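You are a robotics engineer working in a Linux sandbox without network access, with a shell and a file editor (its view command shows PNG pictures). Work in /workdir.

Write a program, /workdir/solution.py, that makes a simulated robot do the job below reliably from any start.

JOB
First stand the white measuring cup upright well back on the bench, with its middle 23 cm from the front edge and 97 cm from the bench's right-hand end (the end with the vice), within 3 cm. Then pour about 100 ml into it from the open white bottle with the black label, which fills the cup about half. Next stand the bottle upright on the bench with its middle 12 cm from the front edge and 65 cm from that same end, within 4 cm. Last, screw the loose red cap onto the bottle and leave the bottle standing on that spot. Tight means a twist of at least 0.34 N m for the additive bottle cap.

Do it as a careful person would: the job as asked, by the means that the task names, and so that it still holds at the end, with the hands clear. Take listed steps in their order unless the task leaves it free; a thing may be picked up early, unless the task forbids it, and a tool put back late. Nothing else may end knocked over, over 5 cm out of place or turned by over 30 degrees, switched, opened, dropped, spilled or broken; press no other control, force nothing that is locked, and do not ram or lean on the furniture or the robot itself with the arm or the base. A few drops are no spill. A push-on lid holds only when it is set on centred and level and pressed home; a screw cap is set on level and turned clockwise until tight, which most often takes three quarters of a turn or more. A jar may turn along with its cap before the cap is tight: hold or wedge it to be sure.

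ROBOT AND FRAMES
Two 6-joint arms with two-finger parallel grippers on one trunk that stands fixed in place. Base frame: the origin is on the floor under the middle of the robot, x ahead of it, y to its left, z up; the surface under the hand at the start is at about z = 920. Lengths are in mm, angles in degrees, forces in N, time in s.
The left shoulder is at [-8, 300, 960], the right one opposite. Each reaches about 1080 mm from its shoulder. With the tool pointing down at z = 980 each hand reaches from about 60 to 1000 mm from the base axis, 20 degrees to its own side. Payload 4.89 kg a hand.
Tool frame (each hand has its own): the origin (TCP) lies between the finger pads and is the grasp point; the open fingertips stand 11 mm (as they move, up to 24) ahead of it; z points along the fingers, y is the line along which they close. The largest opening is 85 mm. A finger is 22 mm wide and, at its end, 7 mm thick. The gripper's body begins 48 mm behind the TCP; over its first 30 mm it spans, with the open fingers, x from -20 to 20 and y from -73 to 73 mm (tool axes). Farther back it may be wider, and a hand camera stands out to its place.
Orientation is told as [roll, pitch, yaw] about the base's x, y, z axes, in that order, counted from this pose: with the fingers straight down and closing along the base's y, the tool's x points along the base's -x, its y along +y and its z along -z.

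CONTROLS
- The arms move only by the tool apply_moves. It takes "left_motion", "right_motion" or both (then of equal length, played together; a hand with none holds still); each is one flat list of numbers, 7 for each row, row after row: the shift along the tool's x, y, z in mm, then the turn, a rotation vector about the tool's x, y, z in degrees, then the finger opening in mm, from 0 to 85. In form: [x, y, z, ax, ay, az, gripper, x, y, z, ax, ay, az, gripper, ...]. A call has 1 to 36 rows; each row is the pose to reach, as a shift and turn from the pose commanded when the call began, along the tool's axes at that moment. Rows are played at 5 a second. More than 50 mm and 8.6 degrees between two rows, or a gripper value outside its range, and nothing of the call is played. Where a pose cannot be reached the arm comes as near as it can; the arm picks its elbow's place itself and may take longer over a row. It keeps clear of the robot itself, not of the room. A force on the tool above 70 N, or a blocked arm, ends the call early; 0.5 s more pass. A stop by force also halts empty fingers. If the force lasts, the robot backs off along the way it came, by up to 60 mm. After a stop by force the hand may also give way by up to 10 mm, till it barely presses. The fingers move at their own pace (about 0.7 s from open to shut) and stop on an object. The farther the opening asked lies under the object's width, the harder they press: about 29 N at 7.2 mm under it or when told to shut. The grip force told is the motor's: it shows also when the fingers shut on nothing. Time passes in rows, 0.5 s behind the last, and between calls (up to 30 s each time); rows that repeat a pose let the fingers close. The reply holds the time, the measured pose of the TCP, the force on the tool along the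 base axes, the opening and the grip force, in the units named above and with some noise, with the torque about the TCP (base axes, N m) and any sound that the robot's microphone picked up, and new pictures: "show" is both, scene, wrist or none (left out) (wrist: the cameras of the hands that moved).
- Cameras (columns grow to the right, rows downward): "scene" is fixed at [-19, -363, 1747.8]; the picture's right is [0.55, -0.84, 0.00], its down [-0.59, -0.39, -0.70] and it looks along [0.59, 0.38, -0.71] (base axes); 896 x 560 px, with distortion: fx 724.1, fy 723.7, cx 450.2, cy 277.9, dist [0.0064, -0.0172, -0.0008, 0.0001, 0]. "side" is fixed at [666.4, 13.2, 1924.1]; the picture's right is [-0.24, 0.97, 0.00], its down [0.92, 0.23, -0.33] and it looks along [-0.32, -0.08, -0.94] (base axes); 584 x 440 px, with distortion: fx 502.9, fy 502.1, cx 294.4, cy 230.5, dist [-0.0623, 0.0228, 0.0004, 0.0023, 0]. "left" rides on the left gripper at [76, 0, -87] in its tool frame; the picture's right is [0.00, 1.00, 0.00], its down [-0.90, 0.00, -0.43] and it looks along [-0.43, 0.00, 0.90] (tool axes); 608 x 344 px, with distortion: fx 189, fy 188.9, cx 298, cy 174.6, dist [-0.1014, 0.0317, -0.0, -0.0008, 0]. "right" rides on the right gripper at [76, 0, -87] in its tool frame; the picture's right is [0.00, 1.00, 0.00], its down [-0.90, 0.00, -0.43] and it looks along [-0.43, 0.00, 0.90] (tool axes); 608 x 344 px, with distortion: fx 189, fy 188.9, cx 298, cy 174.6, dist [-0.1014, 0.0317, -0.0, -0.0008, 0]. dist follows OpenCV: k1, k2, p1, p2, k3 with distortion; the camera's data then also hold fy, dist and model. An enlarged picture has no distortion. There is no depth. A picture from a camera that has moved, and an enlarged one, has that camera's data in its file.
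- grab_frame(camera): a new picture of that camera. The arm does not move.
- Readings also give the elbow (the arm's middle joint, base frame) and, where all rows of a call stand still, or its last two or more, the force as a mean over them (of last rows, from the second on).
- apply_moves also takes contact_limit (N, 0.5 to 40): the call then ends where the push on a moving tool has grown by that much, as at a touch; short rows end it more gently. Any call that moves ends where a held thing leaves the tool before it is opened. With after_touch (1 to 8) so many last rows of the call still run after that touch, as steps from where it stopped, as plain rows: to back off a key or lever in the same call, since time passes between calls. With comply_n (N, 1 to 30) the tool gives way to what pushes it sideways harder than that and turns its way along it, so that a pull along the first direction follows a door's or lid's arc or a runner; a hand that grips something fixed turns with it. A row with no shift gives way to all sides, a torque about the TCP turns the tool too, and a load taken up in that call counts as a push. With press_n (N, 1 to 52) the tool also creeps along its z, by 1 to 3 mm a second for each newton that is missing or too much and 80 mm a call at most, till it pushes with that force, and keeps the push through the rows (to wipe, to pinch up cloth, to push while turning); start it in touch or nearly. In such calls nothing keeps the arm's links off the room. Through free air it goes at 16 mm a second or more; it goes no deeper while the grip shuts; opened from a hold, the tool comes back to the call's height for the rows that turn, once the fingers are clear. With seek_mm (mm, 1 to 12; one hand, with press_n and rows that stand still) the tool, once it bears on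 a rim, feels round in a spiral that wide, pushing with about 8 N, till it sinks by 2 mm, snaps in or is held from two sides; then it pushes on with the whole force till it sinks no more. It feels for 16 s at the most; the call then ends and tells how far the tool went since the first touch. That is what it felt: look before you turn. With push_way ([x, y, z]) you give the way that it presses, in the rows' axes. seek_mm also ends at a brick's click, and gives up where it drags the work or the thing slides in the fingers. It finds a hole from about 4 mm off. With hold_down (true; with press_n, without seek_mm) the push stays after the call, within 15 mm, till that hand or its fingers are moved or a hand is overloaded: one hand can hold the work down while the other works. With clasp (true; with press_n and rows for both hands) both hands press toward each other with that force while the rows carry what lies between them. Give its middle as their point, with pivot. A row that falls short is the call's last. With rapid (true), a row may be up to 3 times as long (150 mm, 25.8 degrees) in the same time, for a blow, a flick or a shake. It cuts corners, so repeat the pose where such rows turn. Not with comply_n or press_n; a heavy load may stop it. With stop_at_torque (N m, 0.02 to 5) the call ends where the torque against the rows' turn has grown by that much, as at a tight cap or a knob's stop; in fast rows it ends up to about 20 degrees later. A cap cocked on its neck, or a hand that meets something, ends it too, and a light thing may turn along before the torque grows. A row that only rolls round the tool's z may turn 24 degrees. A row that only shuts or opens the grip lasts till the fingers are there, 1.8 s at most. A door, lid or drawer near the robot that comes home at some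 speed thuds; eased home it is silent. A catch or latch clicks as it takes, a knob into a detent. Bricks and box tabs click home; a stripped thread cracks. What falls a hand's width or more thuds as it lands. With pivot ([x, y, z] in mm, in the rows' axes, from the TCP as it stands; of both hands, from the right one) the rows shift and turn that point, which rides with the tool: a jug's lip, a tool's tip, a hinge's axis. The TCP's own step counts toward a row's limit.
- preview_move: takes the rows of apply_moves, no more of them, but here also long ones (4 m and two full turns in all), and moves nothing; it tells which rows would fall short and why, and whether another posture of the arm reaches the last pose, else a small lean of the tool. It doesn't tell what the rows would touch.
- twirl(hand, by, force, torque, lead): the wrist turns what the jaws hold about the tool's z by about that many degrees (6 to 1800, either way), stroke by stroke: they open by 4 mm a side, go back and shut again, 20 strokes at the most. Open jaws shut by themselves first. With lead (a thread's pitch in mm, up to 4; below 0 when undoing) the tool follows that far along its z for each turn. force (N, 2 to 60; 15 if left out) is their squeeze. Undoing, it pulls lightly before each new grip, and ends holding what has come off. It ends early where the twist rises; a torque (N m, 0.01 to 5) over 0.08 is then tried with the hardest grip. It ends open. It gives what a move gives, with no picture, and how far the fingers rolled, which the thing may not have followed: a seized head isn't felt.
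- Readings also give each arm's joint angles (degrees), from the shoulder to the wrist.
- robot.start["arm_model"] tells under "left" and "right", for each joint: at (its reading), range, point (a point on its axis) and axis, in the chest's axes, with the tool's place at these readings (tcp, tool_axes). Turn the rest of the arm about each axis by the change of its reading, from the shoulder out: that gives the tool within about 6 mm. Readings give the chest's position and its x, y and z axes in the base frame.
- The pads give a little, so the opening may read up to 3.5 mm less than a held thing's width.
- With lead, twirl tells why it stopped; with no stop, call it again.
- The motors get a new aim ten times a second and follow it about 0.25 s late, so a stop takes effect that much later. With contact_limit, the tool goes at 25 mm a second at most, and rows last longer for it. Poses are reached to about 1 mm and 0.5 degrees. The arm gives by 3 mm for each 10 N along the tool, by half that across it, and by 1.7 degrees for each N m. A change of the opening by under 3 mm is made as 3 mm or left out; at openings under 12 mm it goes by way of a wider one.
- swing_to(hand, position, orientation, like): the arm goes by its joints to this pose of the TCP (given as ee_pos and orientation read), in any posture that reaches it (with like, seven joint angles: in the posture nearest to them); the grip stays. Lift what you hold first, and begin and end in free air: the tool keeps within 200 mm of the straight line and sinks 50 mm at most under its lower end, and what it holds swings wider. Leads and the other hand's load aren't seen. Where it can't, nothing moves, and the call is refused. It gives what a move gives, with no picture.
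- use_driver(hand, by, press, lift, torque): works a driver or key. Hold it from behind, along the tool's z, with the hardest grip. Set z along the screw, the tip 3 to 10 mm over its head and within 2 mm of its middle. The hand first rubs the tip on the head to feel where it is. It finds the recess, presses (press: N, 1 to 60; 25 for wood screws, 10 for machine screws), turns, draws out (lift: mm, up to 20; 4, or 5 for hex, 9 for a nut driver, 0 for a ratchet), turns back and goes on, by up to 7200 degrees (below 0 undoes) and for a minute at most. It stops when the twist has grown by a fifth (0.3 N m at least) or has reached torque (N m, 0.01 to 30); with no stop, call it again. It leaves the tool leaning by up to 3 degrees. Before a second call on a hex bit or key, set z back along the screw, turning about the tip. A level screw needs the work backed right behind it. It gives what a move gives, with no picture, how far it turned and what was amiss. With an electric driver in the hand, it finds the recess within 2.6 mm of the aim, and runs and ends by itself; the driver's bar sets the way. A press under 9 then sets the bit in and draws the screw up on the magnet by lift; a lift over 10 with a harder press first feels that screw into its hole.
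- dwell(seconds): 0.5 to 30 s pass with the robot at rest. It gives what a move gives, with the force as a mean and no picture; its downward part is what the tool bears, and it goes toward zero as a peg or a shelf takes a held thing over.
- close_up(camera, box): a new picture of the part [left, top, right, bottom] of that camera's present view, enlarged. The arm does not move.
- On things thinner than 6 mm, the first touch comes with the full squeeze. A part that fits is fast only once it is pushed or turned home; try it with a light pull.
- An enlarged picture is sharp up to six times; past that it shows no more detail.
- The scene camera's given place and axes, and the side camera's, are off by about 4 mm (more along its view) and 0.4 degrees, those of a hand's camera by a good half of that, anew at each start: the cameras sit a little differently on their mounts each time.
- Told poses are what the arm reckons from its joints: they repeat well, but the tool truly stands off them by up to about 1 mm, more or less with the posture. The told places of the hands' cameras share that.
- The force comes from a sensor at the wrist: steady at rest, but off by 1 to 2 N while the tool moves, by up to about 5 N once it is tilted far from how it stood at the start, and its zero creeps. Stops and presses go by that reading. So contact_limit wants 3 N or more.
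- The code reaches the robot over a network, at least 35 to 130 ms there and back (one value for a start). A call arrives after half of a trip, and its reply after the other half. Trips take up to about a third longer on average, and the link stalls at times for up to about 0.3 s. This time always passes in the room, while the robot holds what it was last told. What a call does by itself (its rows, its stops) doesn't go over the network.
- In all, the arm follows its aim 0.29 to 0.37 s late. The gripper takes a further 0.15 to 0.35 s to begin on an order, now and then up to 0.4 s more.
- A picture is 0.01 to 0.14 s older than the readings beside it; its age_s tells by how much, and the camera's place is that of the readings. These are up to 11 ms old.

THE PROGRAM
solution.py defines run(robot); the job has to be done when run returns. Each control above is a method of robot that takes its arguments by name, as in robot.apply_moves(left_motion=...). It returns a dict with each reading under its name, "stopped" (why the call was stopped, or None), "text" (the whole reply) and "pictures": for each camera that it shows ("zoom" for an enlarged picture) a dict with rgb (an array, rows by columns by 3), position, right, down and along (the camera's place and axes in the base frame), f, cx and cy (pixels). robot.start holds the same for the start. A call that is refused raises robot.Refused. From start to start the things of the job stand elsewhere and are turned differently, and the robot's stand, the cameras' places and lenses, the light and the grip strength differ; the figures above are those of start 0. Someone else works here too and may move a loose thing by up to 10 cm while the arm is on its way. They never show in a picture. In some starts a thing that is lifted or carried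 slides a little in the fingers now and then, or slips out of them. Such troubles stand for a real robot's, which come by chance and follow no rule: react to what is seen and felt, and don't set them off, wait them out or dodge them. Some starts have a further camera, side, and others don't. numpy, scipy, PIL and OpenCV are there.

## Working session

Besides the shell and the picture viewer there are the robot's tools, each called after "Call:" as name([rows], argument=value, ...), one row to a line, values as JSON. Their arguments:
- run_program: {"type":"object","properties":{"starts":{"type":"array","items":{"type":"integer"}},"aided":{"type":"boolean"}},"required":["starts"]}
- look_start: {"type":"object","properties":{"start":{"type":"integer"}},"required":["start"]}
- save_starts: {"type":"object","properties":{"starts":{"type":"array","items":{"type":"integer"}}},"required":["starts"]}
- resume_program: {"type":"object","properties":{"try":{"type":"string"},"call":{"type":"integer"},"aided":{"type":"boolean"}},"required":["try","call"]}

Start 0 reads:
clock: 0.0
left_ee_pos: [379.2, 83.9, 1288.4]
left_orientation: [0.0, 0.0, 0.0]
left_ft_force: [0.0, 0.0, 0.0]
left_ft_torque: [0.0, 0.0, 0.0]
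left_width: 85.3
left_grip_force: 0.0
left_joint angles: [29.7, -2.7, 0.0, 70.9, 68.1, 90.0, 29.7]
left_elbow: [39.0, 424.0, 1385.1]
right_ee_pos: [381.7, -282.3, 1350.2]
right_orientation: [-0.1, 0.1, 0.0]
right_ft_force: [0.0, 0.0, 0.0]
right_ft_torque: [0.0, 0.0, 0.0]
right_width: 85.3
right_grip_force: 0.1
right_joint angles: [0.7, -13.7, 0.0, 69.6, 55.9, 90.1, 0.7]
right_elbow: [-40.8, -413.9, 1372.9]
chest position: [0.2, -0.0, 960.0]
chest axes: [[1.0, -0.0004, 0.0], [0.0004, 1.0, 0.0], [0.0, 0.0, 1.0]]
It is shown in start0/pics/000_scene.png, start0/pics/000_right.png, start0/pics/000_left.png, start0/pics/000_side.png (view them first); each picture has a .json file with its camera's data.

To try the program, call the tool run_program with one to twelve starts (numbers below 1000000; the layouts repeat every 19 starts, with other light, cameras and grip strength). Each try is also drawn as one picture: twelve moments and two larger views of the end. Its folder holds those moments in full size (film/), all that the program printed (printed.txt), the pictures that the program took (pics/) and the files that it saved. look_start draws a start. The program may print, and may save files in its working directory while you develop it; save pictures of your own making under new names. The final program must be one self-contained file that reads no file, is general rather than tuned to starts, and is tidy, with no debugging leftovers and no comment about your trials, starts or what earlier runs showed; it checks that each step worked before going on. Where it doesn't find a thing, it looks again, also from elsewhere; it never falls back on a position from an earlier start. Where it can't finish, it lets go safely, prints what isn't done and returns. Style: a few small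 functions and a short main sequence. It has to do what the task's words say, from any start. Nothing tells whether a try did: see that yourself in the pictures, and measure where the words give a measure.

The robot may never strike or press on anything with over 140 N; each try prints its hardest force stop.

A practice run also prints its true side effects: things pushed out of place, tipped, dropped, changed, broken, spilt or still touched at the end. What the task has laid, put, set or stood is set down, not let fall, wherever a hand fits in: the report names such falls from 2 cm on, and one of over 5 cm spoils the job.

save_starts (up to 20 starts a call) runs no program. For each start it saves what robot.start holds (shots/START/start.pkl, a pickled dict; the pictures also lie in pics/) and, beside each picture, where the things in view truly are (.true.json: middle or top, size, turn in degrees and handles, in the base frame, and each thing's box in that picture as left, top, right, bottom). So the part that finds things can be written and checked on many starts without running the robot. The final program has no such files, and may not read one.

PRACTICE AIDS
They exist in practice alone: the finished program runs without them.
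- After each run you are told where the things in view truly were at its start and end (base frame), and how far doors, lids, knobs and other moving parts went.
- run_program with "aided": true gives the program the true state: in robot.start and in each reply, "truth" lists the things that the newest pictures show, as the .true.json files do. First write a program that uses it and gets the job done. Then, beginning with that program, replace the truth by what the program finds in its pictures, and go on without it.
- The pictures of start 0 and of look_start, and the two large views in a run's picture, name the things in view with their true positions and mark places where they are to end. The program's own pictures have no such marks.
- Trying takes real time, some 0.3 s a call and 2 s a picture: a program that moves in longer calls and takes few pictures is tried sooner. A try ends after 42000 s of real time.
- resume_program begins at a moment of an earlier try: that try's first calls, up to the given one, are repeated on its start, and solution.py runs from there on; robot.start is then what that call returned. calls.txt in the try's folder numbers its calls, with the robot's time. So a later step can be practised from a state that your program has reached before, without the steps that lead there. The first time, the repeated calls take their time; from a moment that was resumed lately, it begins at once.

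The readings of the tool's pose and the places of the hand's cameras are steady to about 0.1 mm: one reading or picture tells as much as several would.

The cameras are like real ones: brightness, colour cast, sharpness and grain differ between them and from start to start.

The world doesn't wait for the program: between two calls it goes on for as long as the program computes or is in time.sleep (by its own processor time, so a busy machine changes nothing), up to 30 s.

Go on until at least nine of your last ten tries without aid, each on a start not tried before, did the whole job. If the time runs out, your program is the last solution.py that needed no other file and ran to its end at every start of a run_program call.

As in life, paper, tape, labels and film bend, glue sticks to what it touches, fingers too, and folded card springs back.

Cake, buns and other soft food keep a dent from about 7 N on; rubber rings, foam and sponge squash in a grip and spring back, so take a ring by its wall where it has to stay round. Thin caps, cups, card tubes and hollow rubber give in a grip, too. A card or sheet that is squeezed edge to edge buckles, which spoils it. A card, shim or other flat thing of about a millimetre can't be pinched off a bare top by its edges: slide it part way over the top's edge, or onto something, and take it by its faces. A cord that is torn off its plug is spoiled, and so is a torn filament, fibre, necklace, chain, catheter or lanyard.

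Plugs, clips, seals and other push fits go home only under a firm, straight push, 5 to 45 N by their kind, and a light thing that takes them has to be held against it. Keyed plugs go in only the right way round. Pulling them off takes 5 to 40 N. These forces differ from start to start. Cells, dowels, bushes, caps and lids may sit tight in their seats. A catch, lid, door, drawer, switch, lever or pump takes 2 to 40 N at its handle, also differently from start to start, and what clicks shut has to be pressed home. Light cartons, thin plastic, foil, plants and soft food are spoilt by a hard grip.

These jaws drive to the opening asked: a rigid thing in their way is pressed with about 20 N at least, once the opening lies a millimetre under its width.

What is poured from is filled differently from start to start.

```bash
cd /workdir; ls -laR . | head -50; cat start0/pics/*.json; nproc; free -g; python3 -c "import cv2, scipy, numpy; print(cv2.__version__, scipy.__version__, numpy.__version__)"; pip list 2>/dev/null
```

```text
.:
total 16
drwxr-xr-x  4 agent agent 4096 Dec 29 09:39 .
drwxr-xr-x 22 root  root  4096 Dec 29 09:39 ..
drwxr-xr-x  2 agent agent 4096 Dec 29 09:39 pics
drwxr-xr-x  3 agent agent 4096 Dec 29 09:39 start0

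./pics:
total 8
drwxr-xr-x 2 agent agent 4096 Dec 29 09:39 .
drwxr-xr-x 4 agent agent 4096 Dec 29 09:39 ..

./start0:
total 12
drwxr-xr-x 3 agent agent 4096 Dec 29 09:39 .
drwxr-xr-x 4 agent agent 4096 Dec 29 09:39 ..
drwxr-xr-x 2 agent agent 4096 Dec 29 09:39 pics

./start0/pics:
total 1552
drwxr-xr-x 2 agent agent   4096 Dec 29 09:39 .
drwxr-xr-x 3 agent agent   4096 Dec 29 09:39 ..
-rw-r--r-- 1 agent agent    269 Jan  1  1970 000_left.json
-rw-r--r-- 1 agent agent 259814 Jan  1  1970 000_left.png
-rw-r--r-- 1 agent agent    271 Jan  1  1970 000_right.json
-rw-r--r-- 1 agent agent 263301 Jan  1  1970 000_right.png
-rw-r--r-- 1 agent agent    275 Jan  1  1970 000_scene.json
-rw-r--r-- 1 agent agent 638627 Jan  1  1970 000_scene.png
-rw-r--r-- 1 agent agent    272 Jan  1  1970 000_side.json
-rw-r--r-- 1 agent agent 394420 Jan  1  1970 000_side.png
{"position": [303.4, 84.1, 1375.6], "right": [0.0004, 1.0, 0.0016], "down": [0.9027, -0.0011, 0.4303], "along": [0.4303, 0.0013, -0.9027], "f": 189.0, "cx": 298.0, "cy": 174.6, "fy": 188.9, "dist": [-0.1014, 0.0317, -0.0, -0.0008, 0], "model": "radial", "age_s": 0.053}{"position": [305.3, -282.0, 1437.1], "right": [-0.0007, 1.0, 0.0001], "down": [0.9031, 0.0007, 0.4294], "along": [0.4294, 0.0003, -0.9031], "f": 189.0, "cx": 298.0, "cy": 174.6, "fy": 188.9, "dist": [-0.1014, 0.0317, -0.0, -0.0008, 0], "model": "radial", "age_s": 0.043}{"position": [-19.0, -363.0, 1747.8], "right": [0.5455, -0.8381, 0.0], "down": [-0.5946, -0.387, -0.7047], "along": [0.5907, 0.3844, -0.7095], "f": 724.1, "cx": 450.2, "cy": 277.9, "fy": 723.7, "dist": [0.0064, -0.0172, -0.0008, 0.0001, 0], "model": "radial", "age_s": 0.051}{"position": [666.4, 13.2, 1924.1], "right": [-0.2444, 0.9697, 0.0], "down": [0.9163, 0.2309, -0.3271], "along": [-0.3172, -0.0799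, -0.945], "f": 502.9, "cx": 294.4, "cy": 230.5, "fy": 502.1, "dist": [-0.0623, 0.0228, 0.0004, 0.0023, 0], "model": "radial", "age_s": 0.031}2
               total        used        free      shared  buff/cache   available
Mem:               3           0           3           0           0           3
Swap:              0           0           0
4.12.0 1.16.1 2.3.5
```

View /workdir/start0/pics/000_scene.png

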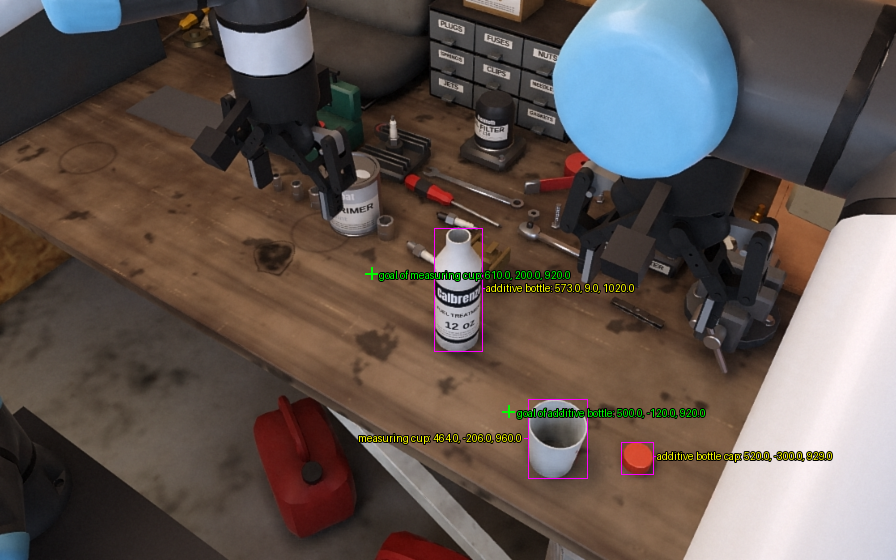

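View /workdir/start0/pics/000_right.png

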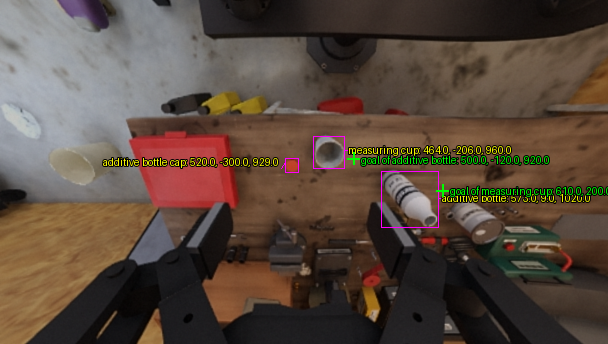

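View /workdir/start0/pics/000_left.png

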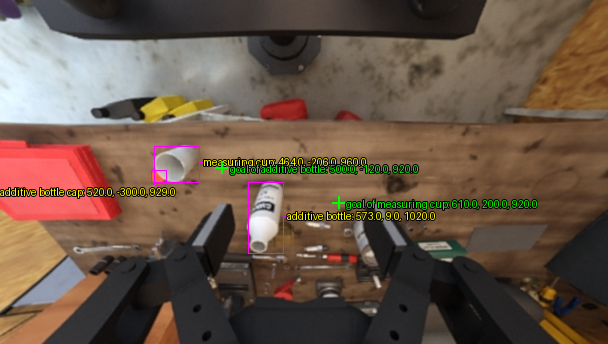

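View /workdir/start0/pics/000_side.png

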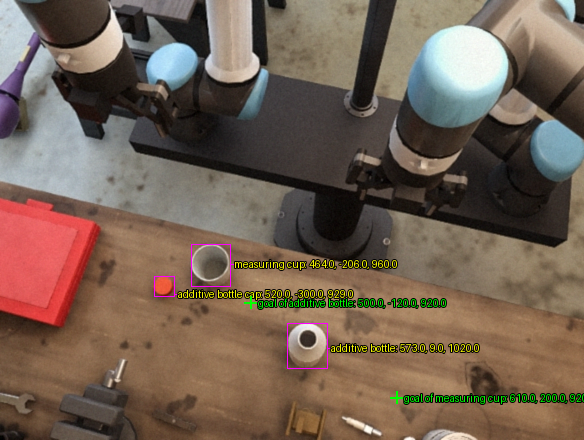

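Call:
save_starts(starts=[0,1,2,3,4,5,6,7,8,9,10,11,12,13,14,15,16,17,18,19])

```text
shots/0: start.pkl, pics/000_scene.true.json, pics/000_right.true.json, pics/000_left.true.json, pics/000_side.true.json
shots/1: start.pkl, pics/000_scene.true.json, pics/000_right.true.json, pics/000_left.true.json, pics/000_side.true.json
shots/2: start.pkl, pics/000_scene.true.json, pics/000_right.true.json, pics/000_left.true.json, pics/000_side.true.json
shots/3: start.pkl, pics/000_scene.true.json, pics/000_right.true.json, pics/000_left.true.json, pics/000_side.true.json
shots/4: start.pkl, pics/000_scene.true.json, pics/000_right.true.json, pics/000_left.true.json, pics/000_side.true.json
shots/5: start.pkl, pics/000_scene.true.json, pics/000_right.true.json, pics/000_left.true.json, pics/000_side.true.json
shots/6: start.pkl, pics/000_scene.true.json, pics/000_right.true.json, pics/000_left.true.json, pics/000_side.true.json
shots/7: start.pkl, pics/000_scene.true.json, pics/000_right.true.json, pics/000_left.true.json, pics/000_side.true.json
shots/8: start.pkl, pics/000_scene.true.json, pics/000_right.true.json, pics/000_left.true.json, pics/000_side.true.json
shots/9: start.pkl, pics/000_scene.true.json, pics/000_right.true.json, pics/000_left.true.json, pics/000_side.true.json
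shots/10: start.pkl, pics/000_scene.true.json, pics/000_right.true.json, pics/000_left.true.json, pics/000_side.true.json
shots/11: start.pkl, pics/000_scene.true.json, pics/000_right.true.json, pics/000_left.true.json, pics/000_side.true.json
shots/12: start.pkl, pics/000_scene.true.json, pics/000_right.true.json, pics/000_left.true.json, pics/000_side.true.json
shots/13: start.pkl, pics/000_scene.true.json, pics/000_right.true.json, pics/000_left.true.json, pics/000_side.true.json
shots/14: start.pkl, pics/000_scene.true.json, pics/000_right.true.json, pics/000_left.true.json, pics/000_side.true.json
shots/15: start.pkl, pics/000_scene.true.json, pics/000_right.true.json, pics/000_left.true.json, pics/000_side.true.json
shots/16: start.pkl, pics/000_scene.true.json, pics/000_right.true.json, pics/000_left.true.json, pics/000_side.true.json
shots/17: start.pkl, pics/000_scene.true.json, pics/000_right.true.json, pics/000_left.true.json, pics/000_side.true.json
shots/18: start.pkl, pics/000_scene.true.json, pics/000_right.true.json, pics/000_left.true.json, pics/000_side.true.json
shots/19: start.pkl, pics/000_scene.true.json, pics/000_right.true.json, pics/000_left.true.json, pics/000_side.true.json
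```

```bash
cd /workdir; ls -R shots/0; cat shots/0/pics/000_scene.true.json; echo; python3 -c "
import pickle
s=pickle.load(open('shots/0/start.pkl','rb'))
for k,v in s.items():
    if k=='pictures':
        for c,p in v.items():
            print(c,{a:(b if a!='rgb' else (b.shape,b.dtype)) for a,b in p.items()})
    else: print(k,':',v)
"
```

```text
shots/0:
pics
start.pkl

shots/0/pics:
000_left.json
000_left.png
000_left.true.json
000_right.json
000_right.png
000_right.true.json
000_scene.json
000_scene.png
000_scene.true.json
000_side.json
000_side.png
000_side.true.json
{"time_s": 0.0, "things": [{"name": "measuring cup", "centre": [464.0, -206.0, 960.0], "size": [72.0, 72.0, 80.0], "yaw": -5.0, "tilt": 0, "foot_top_z": [920.0, 1000.0], "box": [528, 399, 587, 478]}, {"name": "additive bottle", "centre": [573.0, 9.0, 1020.0], "size": [64.0, 64.0, 200.0], "yaw": -48.0, "tilt": 0, "foot_top_z": [920.0, 1120.0], "box": [434, 228, 482, 351]}, {"name": "additive bottle cap", "centre": [520.0, -300.0, 929.0], "size": [37.0, 37.0, 18.0], "yaw": 180.0, "tilt": 0, "foot_top_z": [920.0, 938.0], "box": [621, 442, 653, 474]}]}
stopped : None
text : clock: 0.0
left_ee_pos: [379.2, 83.9, 1288.4]
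left_orientation: [0.0, 0.0, 0.0]
left_ft_force: [0.0, 0.0, 0.0]
left_ft_torque: [0.0, 0.0, 0.0]
left_width: 85.3
left_grip_force: 0.0
left_joint angles: [29.7, -2.7, 0.0, 70.9, 68.1, 90.0, 29.7]
left_elbow: [39.0, 424.0, 1385.1]
right_ee_pos: [381.7, -282.3, 1350.2]
right_orientation: [-0.1, 0.1, 0.0]
right_ft_force: [0.0, 0.0, 0.0]
right_ft_torque: [0.0, 0.0, 0.0]
right_width: 85.3
right_grip_force: 0.1
right_joint angles: [0.7, -13.7, 0.0, 69.6, 55.9, 90.1, 0.7]
right_elbow: [-40.8, -413.9, 1372.9]
chest position: [0.2, -0.0, 960.0]
chest axes: [[1.0, -0.0004, 0.0], [0.0004, 1.0, 0.0], [0.0, 0.0, 1.0]]
clock : 0.0
left_ee_pos : [379.2, 83.9, 1288.4]
left_orientation : [0.0, 0.0, 0.0]
left_ft_force : [0.0, 0.0, 0.0]
left_ft_torque : [0.0, 0.0, 0.0]
left_width : 85.3
left_grip_force : 0.0
left_joint angles : [29.7, -2.7, 0.0, 70.9, 68.1, 90.0, 29.7]
left_elbow : [39.0, 424.0, 1385.1]
right_ee_pos : [381.7, -282.3, 1350.2]
right_orientation : [-0.1, 0.1, 0.0]
right_ft_force : [0.0, 0.0, 0.0]
right_ft_torque : [0.0, 0.0, 0.0]
right_width : 85.3
right_grip_force : 0.1
right_joint angles : [0.7, -13.7, 0.0, 69.6, 55.9, 90.1, 0.7]
right_elbow : [-40.8, -413.9, 1372.9]
chest position : [0.2, -0.0, 960.0]
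chest axes : [[1.0, -0.0004, 0.0], [0.0004, 1.0, 0.0], [0.0, 0.0, 1.0]]
scene {'position': array([ -19. , -363. , 1747.8]), 'right': array([ 0.5455, -0.8381,  0.    ]), 'down': array([-0.5946, -0.387 , -0.7047]), 'along': array([ 0.5907,  0.3844, -0.7095]), 'f': 724.1, 'cx': 450.2, 'cy': 277.9, 'fy': 723.7, 'dist': array([ 0.0064, -0.0172, -0.0008,  0.0001,  0.    ]), 'model': 'radial', 'age_s': 0.051, 'rgb': ((560, 896, 3), dtype('uint8'))}
right {'position': array([ 305.3, -282. , 1437.1]), 'right': array([-7.e-04,  1.e+00,  1.e-04]), 'down': array([9.031e-01, 7.000e-04, 4.294e-01]), 'along': array([ 4.294e-01,  3.000e-04, -9.031e-01]), 'f': 189.0, 'cx': 298.0, 'cy': 174.6, 'fy': 188.9, 'dist': array([-0.1014,  0.0317, -0.    , -0.0008,  0.    ]), 'model': 'radial', 'age_s': 0.043, 'rgb': ((344, 608, 3), dtype('uint8'))}
left {'position': array([ 303.4,   84.1, 1375.6]), 'right': array([4.0e-04, 1.0e+00, 1.6e-03]), 'down': array([ 0.9027, -0.0011,  0.4303]), 'along': array([ 0.4303,  0.0013, -0.9027]), 'f': 189.0, 'cx': 298.0, 'cy': 174.6, 'fy': 188.9, 'dist': array([-0.1014,  0.0317, -0.    , -0.0008,  0.    ]), 'model': 'radial', 'age_s': 0.053, 'rgb': ((344, 608, 3), dtype('uint8'))}
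side {'position': array([ 666.4,   13.2, 1924.1]), 'right': array([-0.2444,  0.9697,  0.    ]), 'down': array([ 0.9163,  0.2309, -0.3271]), 'along': array([-0.3172, -0.0799, -0.945 ]), 'f': 502.9, 'cx': 294.4, 'cy': 230.5, 'fy': 502.1, 'dist': array([-0.0623,  0.0228,  0.0004,  0.0023,  0.    ]), 'model': 'radial', 'age_s': 0.031, 'rgb': ((440, 584, 3), dtype('uint8'))}
arm_model : {'left': {'at': [29.67, -2.72, 0.0, 70.85, 68.12, 89.99, 29.65], 'range': [[-170.0, 170.0], [-95.0, 112.0], [0.0, 0.0], [2.0, 164.0], [-66.0, 273.0], [-170.0, 170.0], [-175.0, 175.0]], 'point': [[60.0, 420.0, 0.0], [-8.3, 300.1, 0.0], [-8.3, 300.1, 0.0], [39.0, 423.9, 424.5], [355.1, 243.8, 570.5], [292.2, 133.5, 570.5], [379.1, 84.0, 470.5]], 'axis': [[0.0, 0.0, -1.0], [0.495, 0.8689, 0.0], [0.0, 0.0, 0.0], [0.495, 0.8689, 0.0], [-0.495, -0.8689, 0.0], [0.8689, -0.495, -0.0002], [0.0002, 0.0001, 1.0]], 'slides': [False, False, False, False, False, False, False], 'tcp': [379.1, 84.0, 328.5], 'tool_axes': [[-1.0, 0.0004, 0.0002], [0.0004, 1.0, -0.0001], [-0.0002, -0.0001, -1.0]]}, 'right': {'at': [0.75, -13.72, 0.0, 69.64, 55.85, 90.08, 0.71], 'range': [[-170.0, 170.0], [-95.0, 112.0], [0.0, 0.0], [2.0, 164.0], [-66.0, 273.0], [-170.0, 170.0], [-175.0, 175.0]], 'point': [[60.0, -420.0, 0.0], [58.2, -282.0, 0.0], [58.2, -282.0, 0.0], [-40.9, -414.3, 412.9], [283.8, -410.1, 632.5], [282.1, -283.1, 632.5], [382.0, -281.9, 532.4]], 'axis': [[0.0, 0.0, 1.0], [-0.0131, 0.9999, 0.0], [0.0, 0.0, 0.0], [-0.0131, 0.9999, 0.0], [0.0131, -0.9999, 0.0], [-0.9999, -0.0131, 0.0012], [-0.0012, -0.0013, -1.0]], 'slides': [False, False, False, False, False, False, False], 'tcp': [381.8, -282.1, 390.4], 'tool_axes': [[-1.0, -0.0007, 0.0012], [-0.0007, 1.0, -0.0013], [-0.0012, -0.0013, -1.0]]}}
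```

```bash
cd /workdir; python3 -c "
import pickle,json,numpy as np,cv2
np.set_printoptions(precision=1,suppress=True)
for i in range(20):
    s=pickle.load(open(f'shots/{i}/start.pkl','rb'))
    T={}
    for c in s['pictures']:
        for t in json.load(open(f'shots/{i}/pics/000_{c}.true.json'))['things']:
            T.setdefault(t['name'],t)
    print(i,list(s['pictures']),s['left_ee_pos'],s['left_orientation'],s['right_ee_pos'],s['right_orientation'],s['chest position'],s['chest axes'][0], s['pictures']['scene']['position'], s['pictures'].get('side',{}).get('position'),s['pictures']['left']['f'],s['pictures']['left']['rgb'].shape)
    for n,t in T.items(): print('    ',n,t['centre'],t['size'],t['yaw'],t['foot_top_z'])
for c in ['scene','right','left']:
  for k in range(2):
    ims=[]
    for i in range(k*10,k*10+10):
        im=cv2.imread(f'shots/{i}/pics/000_{c}.png'); im=cv2.resize(im,(608,360),interpolation=cv2.INTER_AREA); cv2.putText(im,str(i),(5,25),0,1,(0,255,0),2); ims.append(im)
    ims+= [np.zeros_like(ims[0])]*2
    cv2.imwrite(f'pics/m_{c}{k}.png',np.vstack([np.hstack(ims[j*3:j*3+3]) for j in range(4)]))
"
```

```text
0 ['scene', 'right', 'left', 'side'] [379.2, 83.9, 1288.4] [0.0, 0.0, 0.0] [381.7, -282.3, 1350.2] [-0.1, 0.1, 0.0] [0.2, -0.0, 960.0] [1.0, -0.0004, 0.0] [ -19.  -363.  1747.8] [ 666.4   13.2 1924.1] 189.0 (344, 608, 3)
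     measuring cup [464.0, -206.0, 960.0] [72.0, 72.0, 80.0] -5.0 [920.0, 1000.0]
     additive bottle [573.0, 9.0, 1020.0] [64.0, 64.0, 200.0] -48.0 [920.0, 1120.0]
     additive bottle cap [520.0, -300.0, 929.0] [37.0, 37.0, 18.0] 180.0 [920.0, 938.0]
1 ['scene', 'right', 'left', 'side'] [374.1, 102.2, 1270.3] [0.0, 0.0, 0.0] [353.1, -161.0, 1283.4] [0.1, 0.0, 0.0] [-0.2, 0.1, 959.9] [1.0, 0.0, 0.0] [1099.3 -241.9 1563.2] [ 503.5 -119.6 1957.4] 189.0 (344, 608, 3)
     measuring cup [508.0, 94.0, 960.0] [72.0, 72.0, 80.0] 92.0 [920.0, 1000.0]Traceback (most recent call last):
  File "<string>", line 11, in <module>
    for n,t in T.items(): print('    ',n,t['centre'],t['size'],t['yaw'],t['foot_top_z'])
                                         ~^^^^^^^^^^
KeyError: 'centre'
```

View /workdir/pics/m_scene0.png

```text
The path /workdir/pics/m_scene0.png does not exist. Please provide a valid path.
```

View /workdir/pics/m_right0.png

```text
The path /workdir/pics/m_right0.png does not exist. Please provide a valid path.
```

```bash
cd /workdir; cat shots/1/pics/*.true.json; echo; python3 -c "
import pickle,json,numpy as np,cv2
np.set_printoptions(precision=1,suppress=True)
for i in range(20):
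    s=pickle.load(open(f'shots/{i}/start.pkl','rb'))
    T={}
    for c in s['pictures']:
        for t in json.load(open(f'shots/{i}/pics/000_{c}.true.json'))['things']:
            if 'centre' in t or t['name'] not in T: T[t['name']]=t
    print(i,list(s['pictures']),s['left_ee_pos'],s['right_ee_pos'],s['right_orientation'],s['chest position'],s['chest axes'][0], s['pictures']['scene']['position'], s['pictures'].get('side',{}).get('position'),s['pictures']['left']['f'],s['pictures']['left']['rgb'].shape)
    for n,t in T.items(): print('    ',n,t.get('centre',t),t.get('size'),t.get('yaw'),t.get('foot_top_z'))
for c in ['scene','right','left']:
  for k in range(2):
    ims=[]
    for i in range(k*10,k*10+10):
        im=cv2.imread(f'shots/{i}/pics/000_{c}.png'); im=cv2.resize(im,(608,360),interpolation=cv2.INTER_AREA); cv2.putText(im,str(i),(5,25),0,1,(0,255,0),2); ims.append(im)
    ims+= [np.zeros_like(ims[0])]*2
    cv2.imwrite(f'pics/m_{c}{k}.png',np.vstack([np.hstack(ims[j*3:j*3+3]) for j in range(4)]))
"
```

```text
{"time_s": 0.0, "things": [{"name": "measuring cup", "centre": [508.0, 94.0, 960.0], "size": [72.0, 72.0, 80.0], "yaw": 92.0, "tilt": 0, "foot_top_z": [920.0, 1000.0], "box": [279, 166, 311, 204]}, {"name": "long workbench", "top": [830.0, 450.0, 920.0], "size": [840.0, 2400.0], "yaw": -180.0}, {"name": "additive bottle", "centre": [569.0, -84.0, 1020.0], "size": [64.0, 64.0, 200.0], "yaw": -35.0, "tilt": 0, "foot_top_z": [920.0, 1120.0], "box": [191, 185, 242, 234]}, {"name": "additive bottle cap", "centre": [520.0, -300.0, 929.0], "size": [37.0, 37.0, 18.0], "yaw": 180.0, "tilt": 0, "foot_top_z": [920.0, 938.0], "box": [140, 172, 158, 188]}]}{"time_s": 0.0, "things": [{"name": "measuring cup", "centre": [508.0, 94.0, 960.0], "size": [72.0, 72.0, 80.0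], "yaw": 92.0, "tilt": 0, "foot_top_z": [920.0, 1000.0], "box": [379, 170, 418, 206]}, {"name": "long workbench", "top": [830.0, 450.0, 920.0], "size": [840.0, 2400.0], "yaw": -180.0}, {"name": "additive bottle", "centre": [569.0, -84.0, 1020.0], "size": [64.0, 64.0, 200.0], "yaw": -35.0, "tilt": 0, "foot_top_z": [920.0, 1120.0], "box": [313, 189, 348, 259]}, {"name": "additive bottle cap", "centre": [520.0, -300.0, 929.0], "size": [37.0, 37.0, 18.0], "yaw": 180.0, "tilt": 0, "foot_top_z": [920.0, 938.0], "box": [239, 177, 254, 193]}]}{"time_s": 0.0, "things": [{"name": "measuring cup", "centre": [508.0, 94.0, 960.0], "size": [72.0, 72.0, 80.0], "yaw": 92.0, "tilt": 0, "foot_top_z": [920.0, 1000.0], "box": [534, 378, 598, 466]}, {"name": "long workbench", "top": [830.0, 450.0, 920.0], "size": [840.0, 2400.0], "yaw": -180.0}, {"name": "additive bottle", "centre": [569.0, -84.0, 1020.0], "size": [64.0, 64.0, 200.0], "yaw": -35.0, "tilt": 0, "foot_top_z": [920.0, 1120.0], "box": [401, 368, 466, 550]}, {"name": "additive bottle cap", "centre": [520.0, -300.0, 929.0], "size": [37.0, 37.0, 18.0], "yaw": 180.0, "tilt": 0, "foot_top_z": [920.0, 938.0], "box": [204, 516, 243, 556]}]}{"time_s": 0.0, "things": [{"name": "measuring cup", "centre": [508.0, 94.0, 960.0], "size": [72.0, 72.0, 80.0], "yaw": 92.0, "tilt": 0, "foot_top_z": [920.0, 1000.0], "box": [340, 192, 376, 229]}, {"name": "long workbench", "top": [830.0, 450.0, 920.0], "size": [840.0, 2400.0], "yaw": -180.0}, {"name": "additive bottle", "centre": [569.0, -84.0, 1020.0], "size": [64.0, 64.0, 200.0], "yaw": -35.0, "tilt": 0, "foot_top_z": [920.0, 1120.0], "box": [312, 282, 350, 317]}, {"name": "additive bottle cap", "centre": [520.0, -300.0, 929.0], "size": [37.0, 37.0, 18.0], "yaw": 180.0, "tilt": 0, "foot_top_z": [920.0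, 938.0], "box": [237, 357, 255, 376]}]}
0 ['scene', 'right', 'left', 'side'] [379.2, 83.9, 1288.4] [381.7, -282.3, 1350.2] [-0.1, 0.1, 0.0] [0.2, -0.0, 960.0] [1.0, -0.0004, 0.0] [ -19.  -363.  1747.8] [ 666.4   13.2 1924.1] 189.0 (344, 608, 3)
     measuring cup [464.0, -206.0, 960.0] [72.0, 72.0, 80.0] -5.0 [920.0, 1000.0]
     additive bottle [573.0, 9.0, 1020.0] [64.0, 64.0, 200.0] -48.0 [920.0, 1120.0]
     additive bottle cap [520.0, -300.0, 929.0] [37.0, 37.0, 18.0] 180.0 [920.0, 938.0]
1 ['scene', 'right', 'left', 'side'] [374.1, 102.2, 1270.3] [353.1, -161.0, 1283.4] [0.1, 0.0, 0.0] [-0.2, 0.1, 959.9] [1.0, 0.0, 0.0] [1099.3 -241.9 1563.2] [ 503.5 -119.6 1957.4] 189.0 (344, 608, 3)
     measuring cup [508.0, 94.0, 960.0] [72.0, 72.0, 80.0] 92.0 [920.0, 1000.0]
     long workbench {'name': 'long workbench', 'top': [830.0, 450.0, 920.0], 'size': [840.0, 2400.0], 'yaw': -180.0} [840.0, 2400.0] -180.0 None
     additive bottle [569.0, -84.0, 1020.0] [64.0, 64.0, 200.0] -35.0 [920.0, 1120.0]
     additive bottle cap [520.0, -300.0, 929.0] [37.0, 37.0, 18.0] 180.0 [920.0, 938.0]
2 ['scene', 'right', 'left', 'side'] [439.5, 179.5, 1231.2] [344.0, -180.5, 1309.9] [0.0, 0.0, -0.1] [0.0, -0.0, 960.0] [1.0, 0.0, 0.0] [ 705.6  750.2 1962.1] [ 433.7 -155.2 1947. ] 189.0 (344, 608, 3)
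     measuring cup [520.0, 210.0, 960.0] [72.0, 72.0, 80.0] 99.0 [920.0, 1000.0]
     long workbench {'name': 'long workbench', 'top': [830.0, 450.0, 920.0], 'size': [840.0, 2400.0], 'yaw': -180.0} [840.0, 2400.0] -180.0 None
     additive bottle [529.0, -128.0, 1020.0] [64.0, 64.0, 200.0] -79.0 [920.0, 1120.0]
     paint tin [700.0, 300.0, 975.0] [93.0, 93.0, 110.0] -90.0 [920.0, 1030.0]
     spark plug [683.0, 142.0, 930.0] [77.0, 22.0, 19.0] -100.0 [920.0, 939.0]
     socket [693.0, 381.0, 937.0] [25.0, 25.0, 35.0] -86.0 [920.0, 955.0]
     carburettor [700.0, 40.0, 949.0] [62.0, 60.0, 58.0] -90.0 [920.0, 978.0]
     additive bottle cap [520.0, -300.0, 929.0] [37.0, 37.0, 18.0] 180.0 [920.0, 938.0]
3 ['scene', 'right', 'left', 'side'] [384.0, 58.2, 1287.4] [413.4, -233.0, 1260.3] [0.0, 0.0, -0.1] [0.2, 0.1, 959.9] [1.0, -0.0004, 0.0] [ 599.  -630.9 1668.4] [ 813.2 -114.6 2262.7] 189.0 (344, 608, 3)
     measuring cup [553.0, -225.0, 960.0] [72.0, 72.0, 80.0] 78.0 [920.0, 1000.0]
     long workbench {'name': 'long workbench', 'top': [830.0, 450.0, 920.0], 'size': [840.0, 2400.0], 'yaw': 180.0} [840.0, 2400.0] 180.0 None
     additive bottle [741.0, -47.0, 1020.0] [64.0, 64.0, 200.0] 89.0 [920.0, 1120.0]
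     additive bottle cap [520.0, -300.0, 929.0] [37.0, 37.0, 18.0] 180.0 [920.0, 938.0]
     bench vice screw handle [708.0, -314.0, 1001.0] None None None
4 ['scene', 'right', 'left', 'side'] [374.9, 101.1, 1306.3] [381.6, -281.1, 1289.1] [0.0, -0.2, 0.0] [-0.1, 0.0, 960.0] [1.0, -0.0004, 0.0] [ 784.3 -966.5 1707. ] [ 464.9 -266.1 1900.9] 189.0 (344, 608, 3)
     measuring cup [673.0, -51.0, 960.0] [72.0, 72.0, 80.0] 9.0 [920.0, 1000.0]
     long workbench {'name': 'long workbench', 'top': [830.0, 450.0, 920.0], 'size': [840.0, 2400.0], 'yaw': 180.0} [840.0, 2400.0] 180.0 None
     additive bottle [568.0, -224.0, 1020.0] [64.0, 64.0, 200.0] -107.0 [920.0, 1120.0]
     additive bottle cap [520.0, -300.0, 929.0] [37.0, 37.0, 18.0] 180.0 [920.0, 938.0]
     bench vice screw handle [708.0, -314.0, 1001.0] None None None
5 ['scene', 'right', 'left', 'side'] [382.0, 67.0, 1295.3] [340.0, -186.7, 1292.5] [0.1, 0.0, 0.0] [-0.0, 0.3, 960.0] [1.0, 0.0, 0.0] [ 869.6  551.  2041.1] [ 542.2 -115.5 1936. ] 189.0 (344, 608, 3)
     measuring cup [611.0, 115.0, 960.0] [72.0, 72.0, 80.0] 177.0 [920.0, 1000.0]
     long workbench {'name': 'long workbench', 'top': [830.0, 450.0, 920.0], 'size': [840.0, 2400.0], 'yaw': -180.0} [840.0, 2400.0] -180.0 None
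     additive bottle [577.0, -229.0, 1020.0] [64.0, 64.0, 200.0] -5.0 [920.0, 1120.0]
     additive bottle cap [520.0, -300.0, 929.0] [37.0, 37.0, 18.0] 180.0 [920.0, 938.0]
6 ['scene', 'right', 'left', 'side'] [375.2, 100.0, 1281.9] [346.6, -174.3, 1301.1] [0.1, 0.0, 0.0] [-0.1, 0.0, 960.2] [1.0, 0.0, 0.0] [ 719.   371.7 1784.3] [ 553.  -248.1 1923.6] 189.0 (344, 608, 3)
     measuring cup [520.0, 135.0, 960.0] [72.0, 72.0, 80.0] 7.0 [920.0, 1000.0]
     long workbench {'name': 'long workbench', 'top': [830.0, 450.0, 920.0], 'size': [840.0, 2400.0], 'yaw': -180.0} [840.0, 2400.0] -180.0 None
     additive bottle [537.0, -148.0, 1020.0] [64.0, 64.0, 200.0] 118.0 [920.0, 1120.0]
     additive bottle cap [520.0, -300.0, 929.0] [37.0, 37.0, 18.0] 180.0 [920.0, 938.0]
7 ['scene', 'right', 'left', 'side'] [383.1, 58.2, 1231.0] [438.3, -349.5, 1278.7] [0.0, -0.1, 0.0] [-0.1, -0.0, 959.9] [1.0, 0.0, 0.0] [ 776.1 -661.  1562.1] [ 462.8 -146.4 2308.4] 189.0 (344, 608, 3)
     measuring cup [586.0, -16.0, 960.0] [72.0, 72.0, 80.0] -7.0 [920.0, 1000.0]
     long workbench {'name': 'long workbench', 'top': [830.0, 450.0, 920.0], 'size': [840.0, 2400.0], 'yaw': -180.0} [840.0, 2400.0] -180.0 None
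     additive bottle [574.0, -204.0, 1020.0] [64.0, 64.0, 200.0] -46.0 [920.0, 1120.0]
     additive bottle cap [520.0, -300.0, 929.0] [37.0, 37.0, 18.0] 180.0 [920.0, 938.0]
     bench vice screw handle [708.0, -314.0, 1001.0] None None None
     carburettor [700.0, 40.0, 949.0] [62.0, 60.0, 58.0] -90.0 [920.0, 978.0]
     socket case lid [538.0, -610.0, 956.0] None None None
     spark plug [683.0, 142.0, 930.0] [77.0, 22.0, 19.0] -100.0 [920.0, 939.0]
     bench vice jaw [785.0, -320.0, 999.0] None None None
8 ['scene', 'right', 'left', 'side'] [388.2, 7.2, 1231.0] [354.6, -314.8, 1351.9] [0.0, 0.0, 0.0] [0.0, -0.0, 960.0] [1.0, -0.0004, 0.0] [ 841.  -743.8 1600.5] [ 677.5 -293.1 1986.4] 189.0 (344, 608, 3)
     measuring cup [503.0, -129.0, 960.0] [72.0, 72.0, 80.0] -102.0 [920.0, 1000.0]
     long workbench {'name': 'long workbench', 'top': [830.0, 450.0, 920.0], 'size': [840.0, 2400.0], 'yaw': 180.0} [840.0, 2400.0] 180.0 None
     additive bottle [662.0, -402.0, 1020.0] [64.0, 64.0, 200.0] -40.0 [920.0, 1120.0]
     carburettor [700.0, 40.0, 949.0] [62.0, 60.0, 58.0] -90.0 [920.0, 978.0]
     spark plug [683.0, 142.0, 930.0] [77.0, 22.0, 19.0] -100.0 [920.0, 939.0]
9 ['scene', 'right', 'left', 'side'] [456.5, 130.3, 1230.9] [336.4, -193.6, 1331.0] [0.0, 0.0, -0.1] [-0.1, 0.0, 959.8] [1.0, -0.0004, 0.0] [1023.8  302.9 1599.6] [ 619.  -163.9 1916.2] 189.0 (344, 608, 3)
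     measuring cup [551.0, 124.0, 960.0] [72.0, 72.0, 80.0] -171.0 [920.0, 1000.0]
     long workbench {'name': 'long workbench', 'top': [830.0, 450.0, 920.0], 'size': [840.0, 2400.0], 'yaw': 180.0} [840.0, 2400.0] 180.0 None
     additive bottle [649.0, -185.0, 1020.0] [64.0, 64.0, 200.0] 28.0 [920.0, 1120.0]
     spark plug [683.0, 142.0, 930.0] [77.0, 22.0, 19.0] -100.0 [920.0, 939.0]
     carburettor [700.0, 40.0, 949.0] [62.0, 60.0, 58.0] -90.0 [920.0, 978.0]
     paint tin [700.0, 300.0, 975.0] [93.0, 93.0, 110.0] -90.0 [920.0, 1030.0]
     socket [694.0, 230.0, 938.0] [28.0, 28.0, 36.0] -88.0 [920.0, 956.0]
     sooty spark plug [783.0, 141.0, 930.0] [77.0, 22.0, 19.0] -85.0 [920.0, 939.0]
10 ['scene', 'right', 'left', 'side'] [452.6, 143.1, 1231.4] [326.0, -211.2, 1348.6] [0.0, 0.0, 0.0] [0.0, -0.2, 960.0] [1.0, 0.0, 0.0] [1020.3 -380.9 1598.7] [ 529.5  200.5 1893.4] 189.0 (344, 608, 3)
     measuring cup [526.0, -20.0, 960.0] [72.0, 72.0, 80.0] 3.0 [920.0, 1000.0]
     additive bottle [535.0, -144.0, 1020.0] [64.0, 64.0, 200.0] -173.0 [920.0, 1120.0]
     paint tin [700.0, 250.0, 975.0] [93.0, 93.0, 110.0] -90.0 [920.0, 1030.0]
     spark plug [683.0, 92.0, 930.0] [77.0, 22.0, 19.0] -100.0 [920.0, 939.0]
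     socket [690.0, 375.0, 937.0] [20.0, 20.0, 33.0] -87.0 [920.0, 953.0]
     carburettor [700.0, -10.0, 949.0] [62.0, 60.0, 58.0] -90.0 [920.0, 978.0]
     sooty spark plug [783.0, 92.0, 930.0] [77.0, 22.0, 19.0] -85.0 [920.0, 939.0]
11 ['scene', 'right', 'left', 'side'] [383.3, 60.5, 1230.4] [448.8, -336.0, 1273.3] [0.0, 0.0, 0.0] [-0.1, -0.0, 960.1] [1.0, 0.0, 0.0] [ 955.1  306.2 1667.1] [ 556.6 -163.1 2308.9] 189.0 (344, 608, 3)
     measuring cup [466.0, -151.0, 960.0] [72.0, 72.0, 80.0] -174.0 [920.0, 1000.0]
     long workbench {'name': 'long workbench', 'top': [880.0, 400.0, 920.0], 'size': [840.0, 2400.0], 'yaw': -180.0} [840.0, 2400.0] -180.0 None
     additive bottle [631.0, -214.0, 1020.0] [64.0, 64.0, 200.0] 153.0 [920.0, 1120.0]
     additive bottle cap [570.0, -350.0, 929.0] [37.0, 37.0, 18.0] 180.0 [920.0, 938.0]
     bench vice screw handle [758.0, -364.0, 1001.0] None None None
12 ['scene', 'right', 'left', 'side'] [375.0, 98.7, 1296.6] [340.9, -184.9, 1307.9] [0.0, 0.1, -0.1] [-0.1, -0.1, 960.0] [1.0, 0.0, 0.0] [ 680.4  483.  1704.2] [ 543.4  -82.9 1944.9] 189.0 (344, 608, 3)
     measuring cup [557.0, 138.0, 960.0] [72.0, 72.0, 80.0] -179.0 [920.0, 1000.0]
     long workbench {'name': 'long workbench', 'top': [830.0, 450.0, 920.0], 'size': [840.0, 2400.0], 'yaw': -180.0} [840.0, 2400.0] -180.0 None
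     additive bottle [611.0, -166.0, 1020.0] [64.0, 64.0, 200.0] 4.0 [920.0, 1120.0]
     additive bottle cap [520.0, -300.0, 929.0] [37.0, 37.0, 18.0] 180.0 [920.0, 938.0]
13 ['scene', 'right', 'left', 'side'] [373.9, 104.0, 1302.4] [334.2, -197.2, 1320.4] [0.0, 0.0, -0.1] [0.1, 0.2, 959.9] [1.0, -0.0004, 0.0] [ 931.   372.4 1637.8] [ 630.  -107.7 1945.1] 189.0 (344, 608, 3)
     measuring cup [619.0, 46.0, 960.0] [72.0, 72.0, 80.0] 175.0 [920.0, 1000.0]
     additive bottle [644.0, -42.0, 1020.0] [64.0, 64.0, 200.0] -85.0 [920.0, 1120.0]
14 ['scene', 'right', 'left', 'side'] [384.7, 48.8, 1231.0] [385.3, -276.4, 1317.9] [0.0, 0.0, -0.1] [0.0, 0.1, 959.8] [1.0, 0.0, 0.0] [ 803.4  490.6 1590.3] [ 611.4 -306.2 2262.1] 189.0 (344, 608, 3)
     measuring cup [613.0, -83.0, 960.0] [72.0, 72.0, 80.0] 97.0 [920.0, 1000.0]
     long workbench {'name': 'long workbench', 'top': [830.0, 400.0, 920.0], 'size': [840.0, 2400.0], 'yaw': -180.0} [840.0, 2400.0] -180.0 None
     additive bottle [520.0, -179.0, 1020.0] [64.0, 64.0, 200.0] -162.0 [920.0, 1120.0]
     additive bottle cap [520.0, -350.0, 929.0] [37.0, 37.0, 18.0] 180.0 [920.0, 938.0]
     carburettor [700.0, -10.0, 949.0] [62.0, 60.0, 58.0] -90.0 [920.0, 978.0]
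     spark plug [683.0, 92.0, 930.0] [77.0, 22.0, 19.0] -100.0 [920.0, 939.0]
     socket [694.0, 180.0, 938.0] [28.0, 28.0, 36.0] -88.0 [920.0, 956.0]
15 ['scene', 'right', 'left', 'side'] [383.4, 59.8, 1230.9] [334.3, -196.0, 1336.9] [0.1, 0.0, 0.0] [0.1, 0.1, 960.0] [1.0, -0.0004, 0.0] [1092.3  393.4 2015.7] [ 526.3 -190.4 1947.2] 189.0 (344, 608, 3)
     measuring cup [497.0, 62.0, 960.0] [72.0, 72.0, 80.0] 102.0 [920.0, 1000.0]
     long workbench {'name': 'long workbench', 'top': [830.0, 450.0, 920.0], 'size': [840.0, 2400.0], 'yaw': 180.0} [840.0, 2400.0] 180.0 None
     additive bottle [596.0, -278.0, 1020.0] [64.0, 64.0, 200.0] 24.0 [920.0, 1120.0]
     carburettor [700.0, 40.0, 949.0] [62.0, 60.0, 58.0] -90.0 [920.0, 978.0]
     spark plug [683.0, 142.0, 930.0] [77.0, 22.0, 19.0] -100.0 [920.0, 939.0]
16 ['scene', 'right', 'left', 'side'] [387.6, 20.6, 1282.1] [369.8, -296.6, 1303.9] [0.0, 0.0, 0.0] [-0.1, -0.1, 959.9] [1.0, 0.0, 0.0] [1175.6   32.5 1719.8] [ 649.  -397.  1980.2] 189.0 (344, 608, 3)
     measuring cup [462.0, -173.0, 960.0] [72.0, 72.0, 80.0] 10.0 [920.0, 1000.0]
     long workbench {'name': 'long workbench', 'top': [830.0, 450.0, 920.0], 'size': [840.0, 2400.0], 'yaw': -180.0} [840.0, 2400.0] -180.0 None
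     additive bottle [701.0, -402.0, 1020.0] [64.0, 64.0, 200.0] -18.0 [920.0, 1120.0]
     additive bottle cap [520.0, -300.0, 929.0] [37.0, 37.0, 18.0] 180.0 [920.0, 938.0]
17 ['scene', 'right', 'left', 'side'] [440.0, 177.2, 1231.7] [407.7, -242.2, 1266.3] [0.0, 0.0, 0.0] [0.0, -0.0, 960.0] [1.0, -0.0004, 0.0] [ 731.6 -581.4 1687.1] [ 634.7 -270.3 2285.7] 189.0 (344, 608, 3)
     measuring cup [575.0, 186.0, 960.0] [72.0, 72.0, 80.0] 103.0 [920.0, 1000.0]
     long workbench {'name': 'long workbench', 'top': [830.0, 450.0, 920.0], 'size': [840.0, 2400.0], 'yaw': 180.0} [840.0, 2400.0] 180.0 None
     additive bottle [495.0, -213.0, 1020.0] [64.0, 64.0, 200.0] -121.0 [920.0, 1120.0]
     additive bottle cap [520.0, -300.0, 929.0] [37.0, 37.0, 18.0] 180.0 [920.0, 938.0]
     paint tin [700.0, 300.0, 975.0] [93.0, 93.0, 110.0] -90.0 [920.0, 1030.0]
     spark plug [683.0, 142.0, 930.0] [77.0, 22.0, 19.0] -100.0 [920.0, 939.0]
     socket [693.0, 381.0, 937.0] [25.0, 25.0, 35.0] -86.0 [920.0, 955.0]
     carburettor [700.0, 40.0, 949.0] [62.0, 60.0, 58.0] -90.0 [920.0, 978.0]
     bench vice screw handle [708.0, -314.0, 1001.0] None None None
18 ['scene', 'right', 'left', 'side'] [423.9, 213.3, 1272.7] [415.3, -229.1, 1263.4] [0.1, -0.1, -0.1] [-0.1, 0.0, 960.0] [1.0, -0.0004, 0.0] [ 598. -465. 1842.] [ 804.   -30.3 2286.3] 189.0 (344, 608, 3)
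     measuring cup [441.0, 236.0, 960.0] [72.0, 72.0, 80.0] 83.0 [920.0, 1000.0]
     long workbench {'name': 'long workbench', 'top': [830.0, 450.0, 920.0], 'size': [840.0, 2400.0], 'yaw': 180.0} [840.0, 2400.0] 180.0 None
     additive bottle [660.0, -95.0, 1020.0] [64.0, 64.0, 200.0] -13.0 [920.0, 1120.0]
     additive bottle cap [520.0, -300.0, 929.0] [37.0, 37.0, 18.0] 180.0 [920.0, 938.0]
     bench vice screw handle [708.0, -314.0, 1001.0] None None None
     paint tin [700.0, 300.0, 975.0] [93.0, 93.0, 110.0] -90.0 [920.0, 1030.0]
     socket [694.0, 230.0, 938.0] [28.0, 28.0, 36.0] -88.0 [920.0, 956.0]
     spark plug [683.0, 142.0, 930.0] [77.0, 22.0, 19.0] -100.0 [920.0, 939.0]
19 ['scene', 'right', 'left', 'side'] [448.5, 155.9, 1231.2] [340.8, -185.0, 1293.0] [0.1, 0.0, 0.0] [-0.2, 0.0, 959.9] [1.0, 0.0, 0.0] [ 713.   348.2 1804.4] [ 483.6 -305.9 1913.7] 189.0 (344, 608, 3)
     measuring cup [464.0, -206.0, 960.0] [72.0, 72.0, 80.0] -5.0 [920.0, 1000.0]
     long workbench {'name': 'long workbench', 'top': [830.0, 450.0, 920.0], 'size': [840.0, 2400.0], 'yaw': -180.0} [840.0, 2400.0] -180.0 None
     additive bottle [573.0, 9.0, 1020.0] [64.0, 64.0, 200.0] -48.0 [920.0, 1120.0]
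     spark plug [683.0, 142.0, 930.0] [77.0, 22.0, 19.0] -100.0 [920.0, 939.0]
     paint tin [700.0, 300.0, 975.0] [93.0, 93.0, 110.0] -90.0 [920.0, 1030.0]
     socket [693.0, 381.0, 937.0] [25.0, 25.0, 35.0] -86.0 [920.0, 955.0]
     carburettor [700.0, 40.0, 949.0] [62.0, 60.0, 58.0] -90.0 [920.0, 978.0]
     additive bottle cap [520.0, -300.0, 929.0] [37.0, 37.0, 18.0] 180.0 [920.0, 938.0]
```

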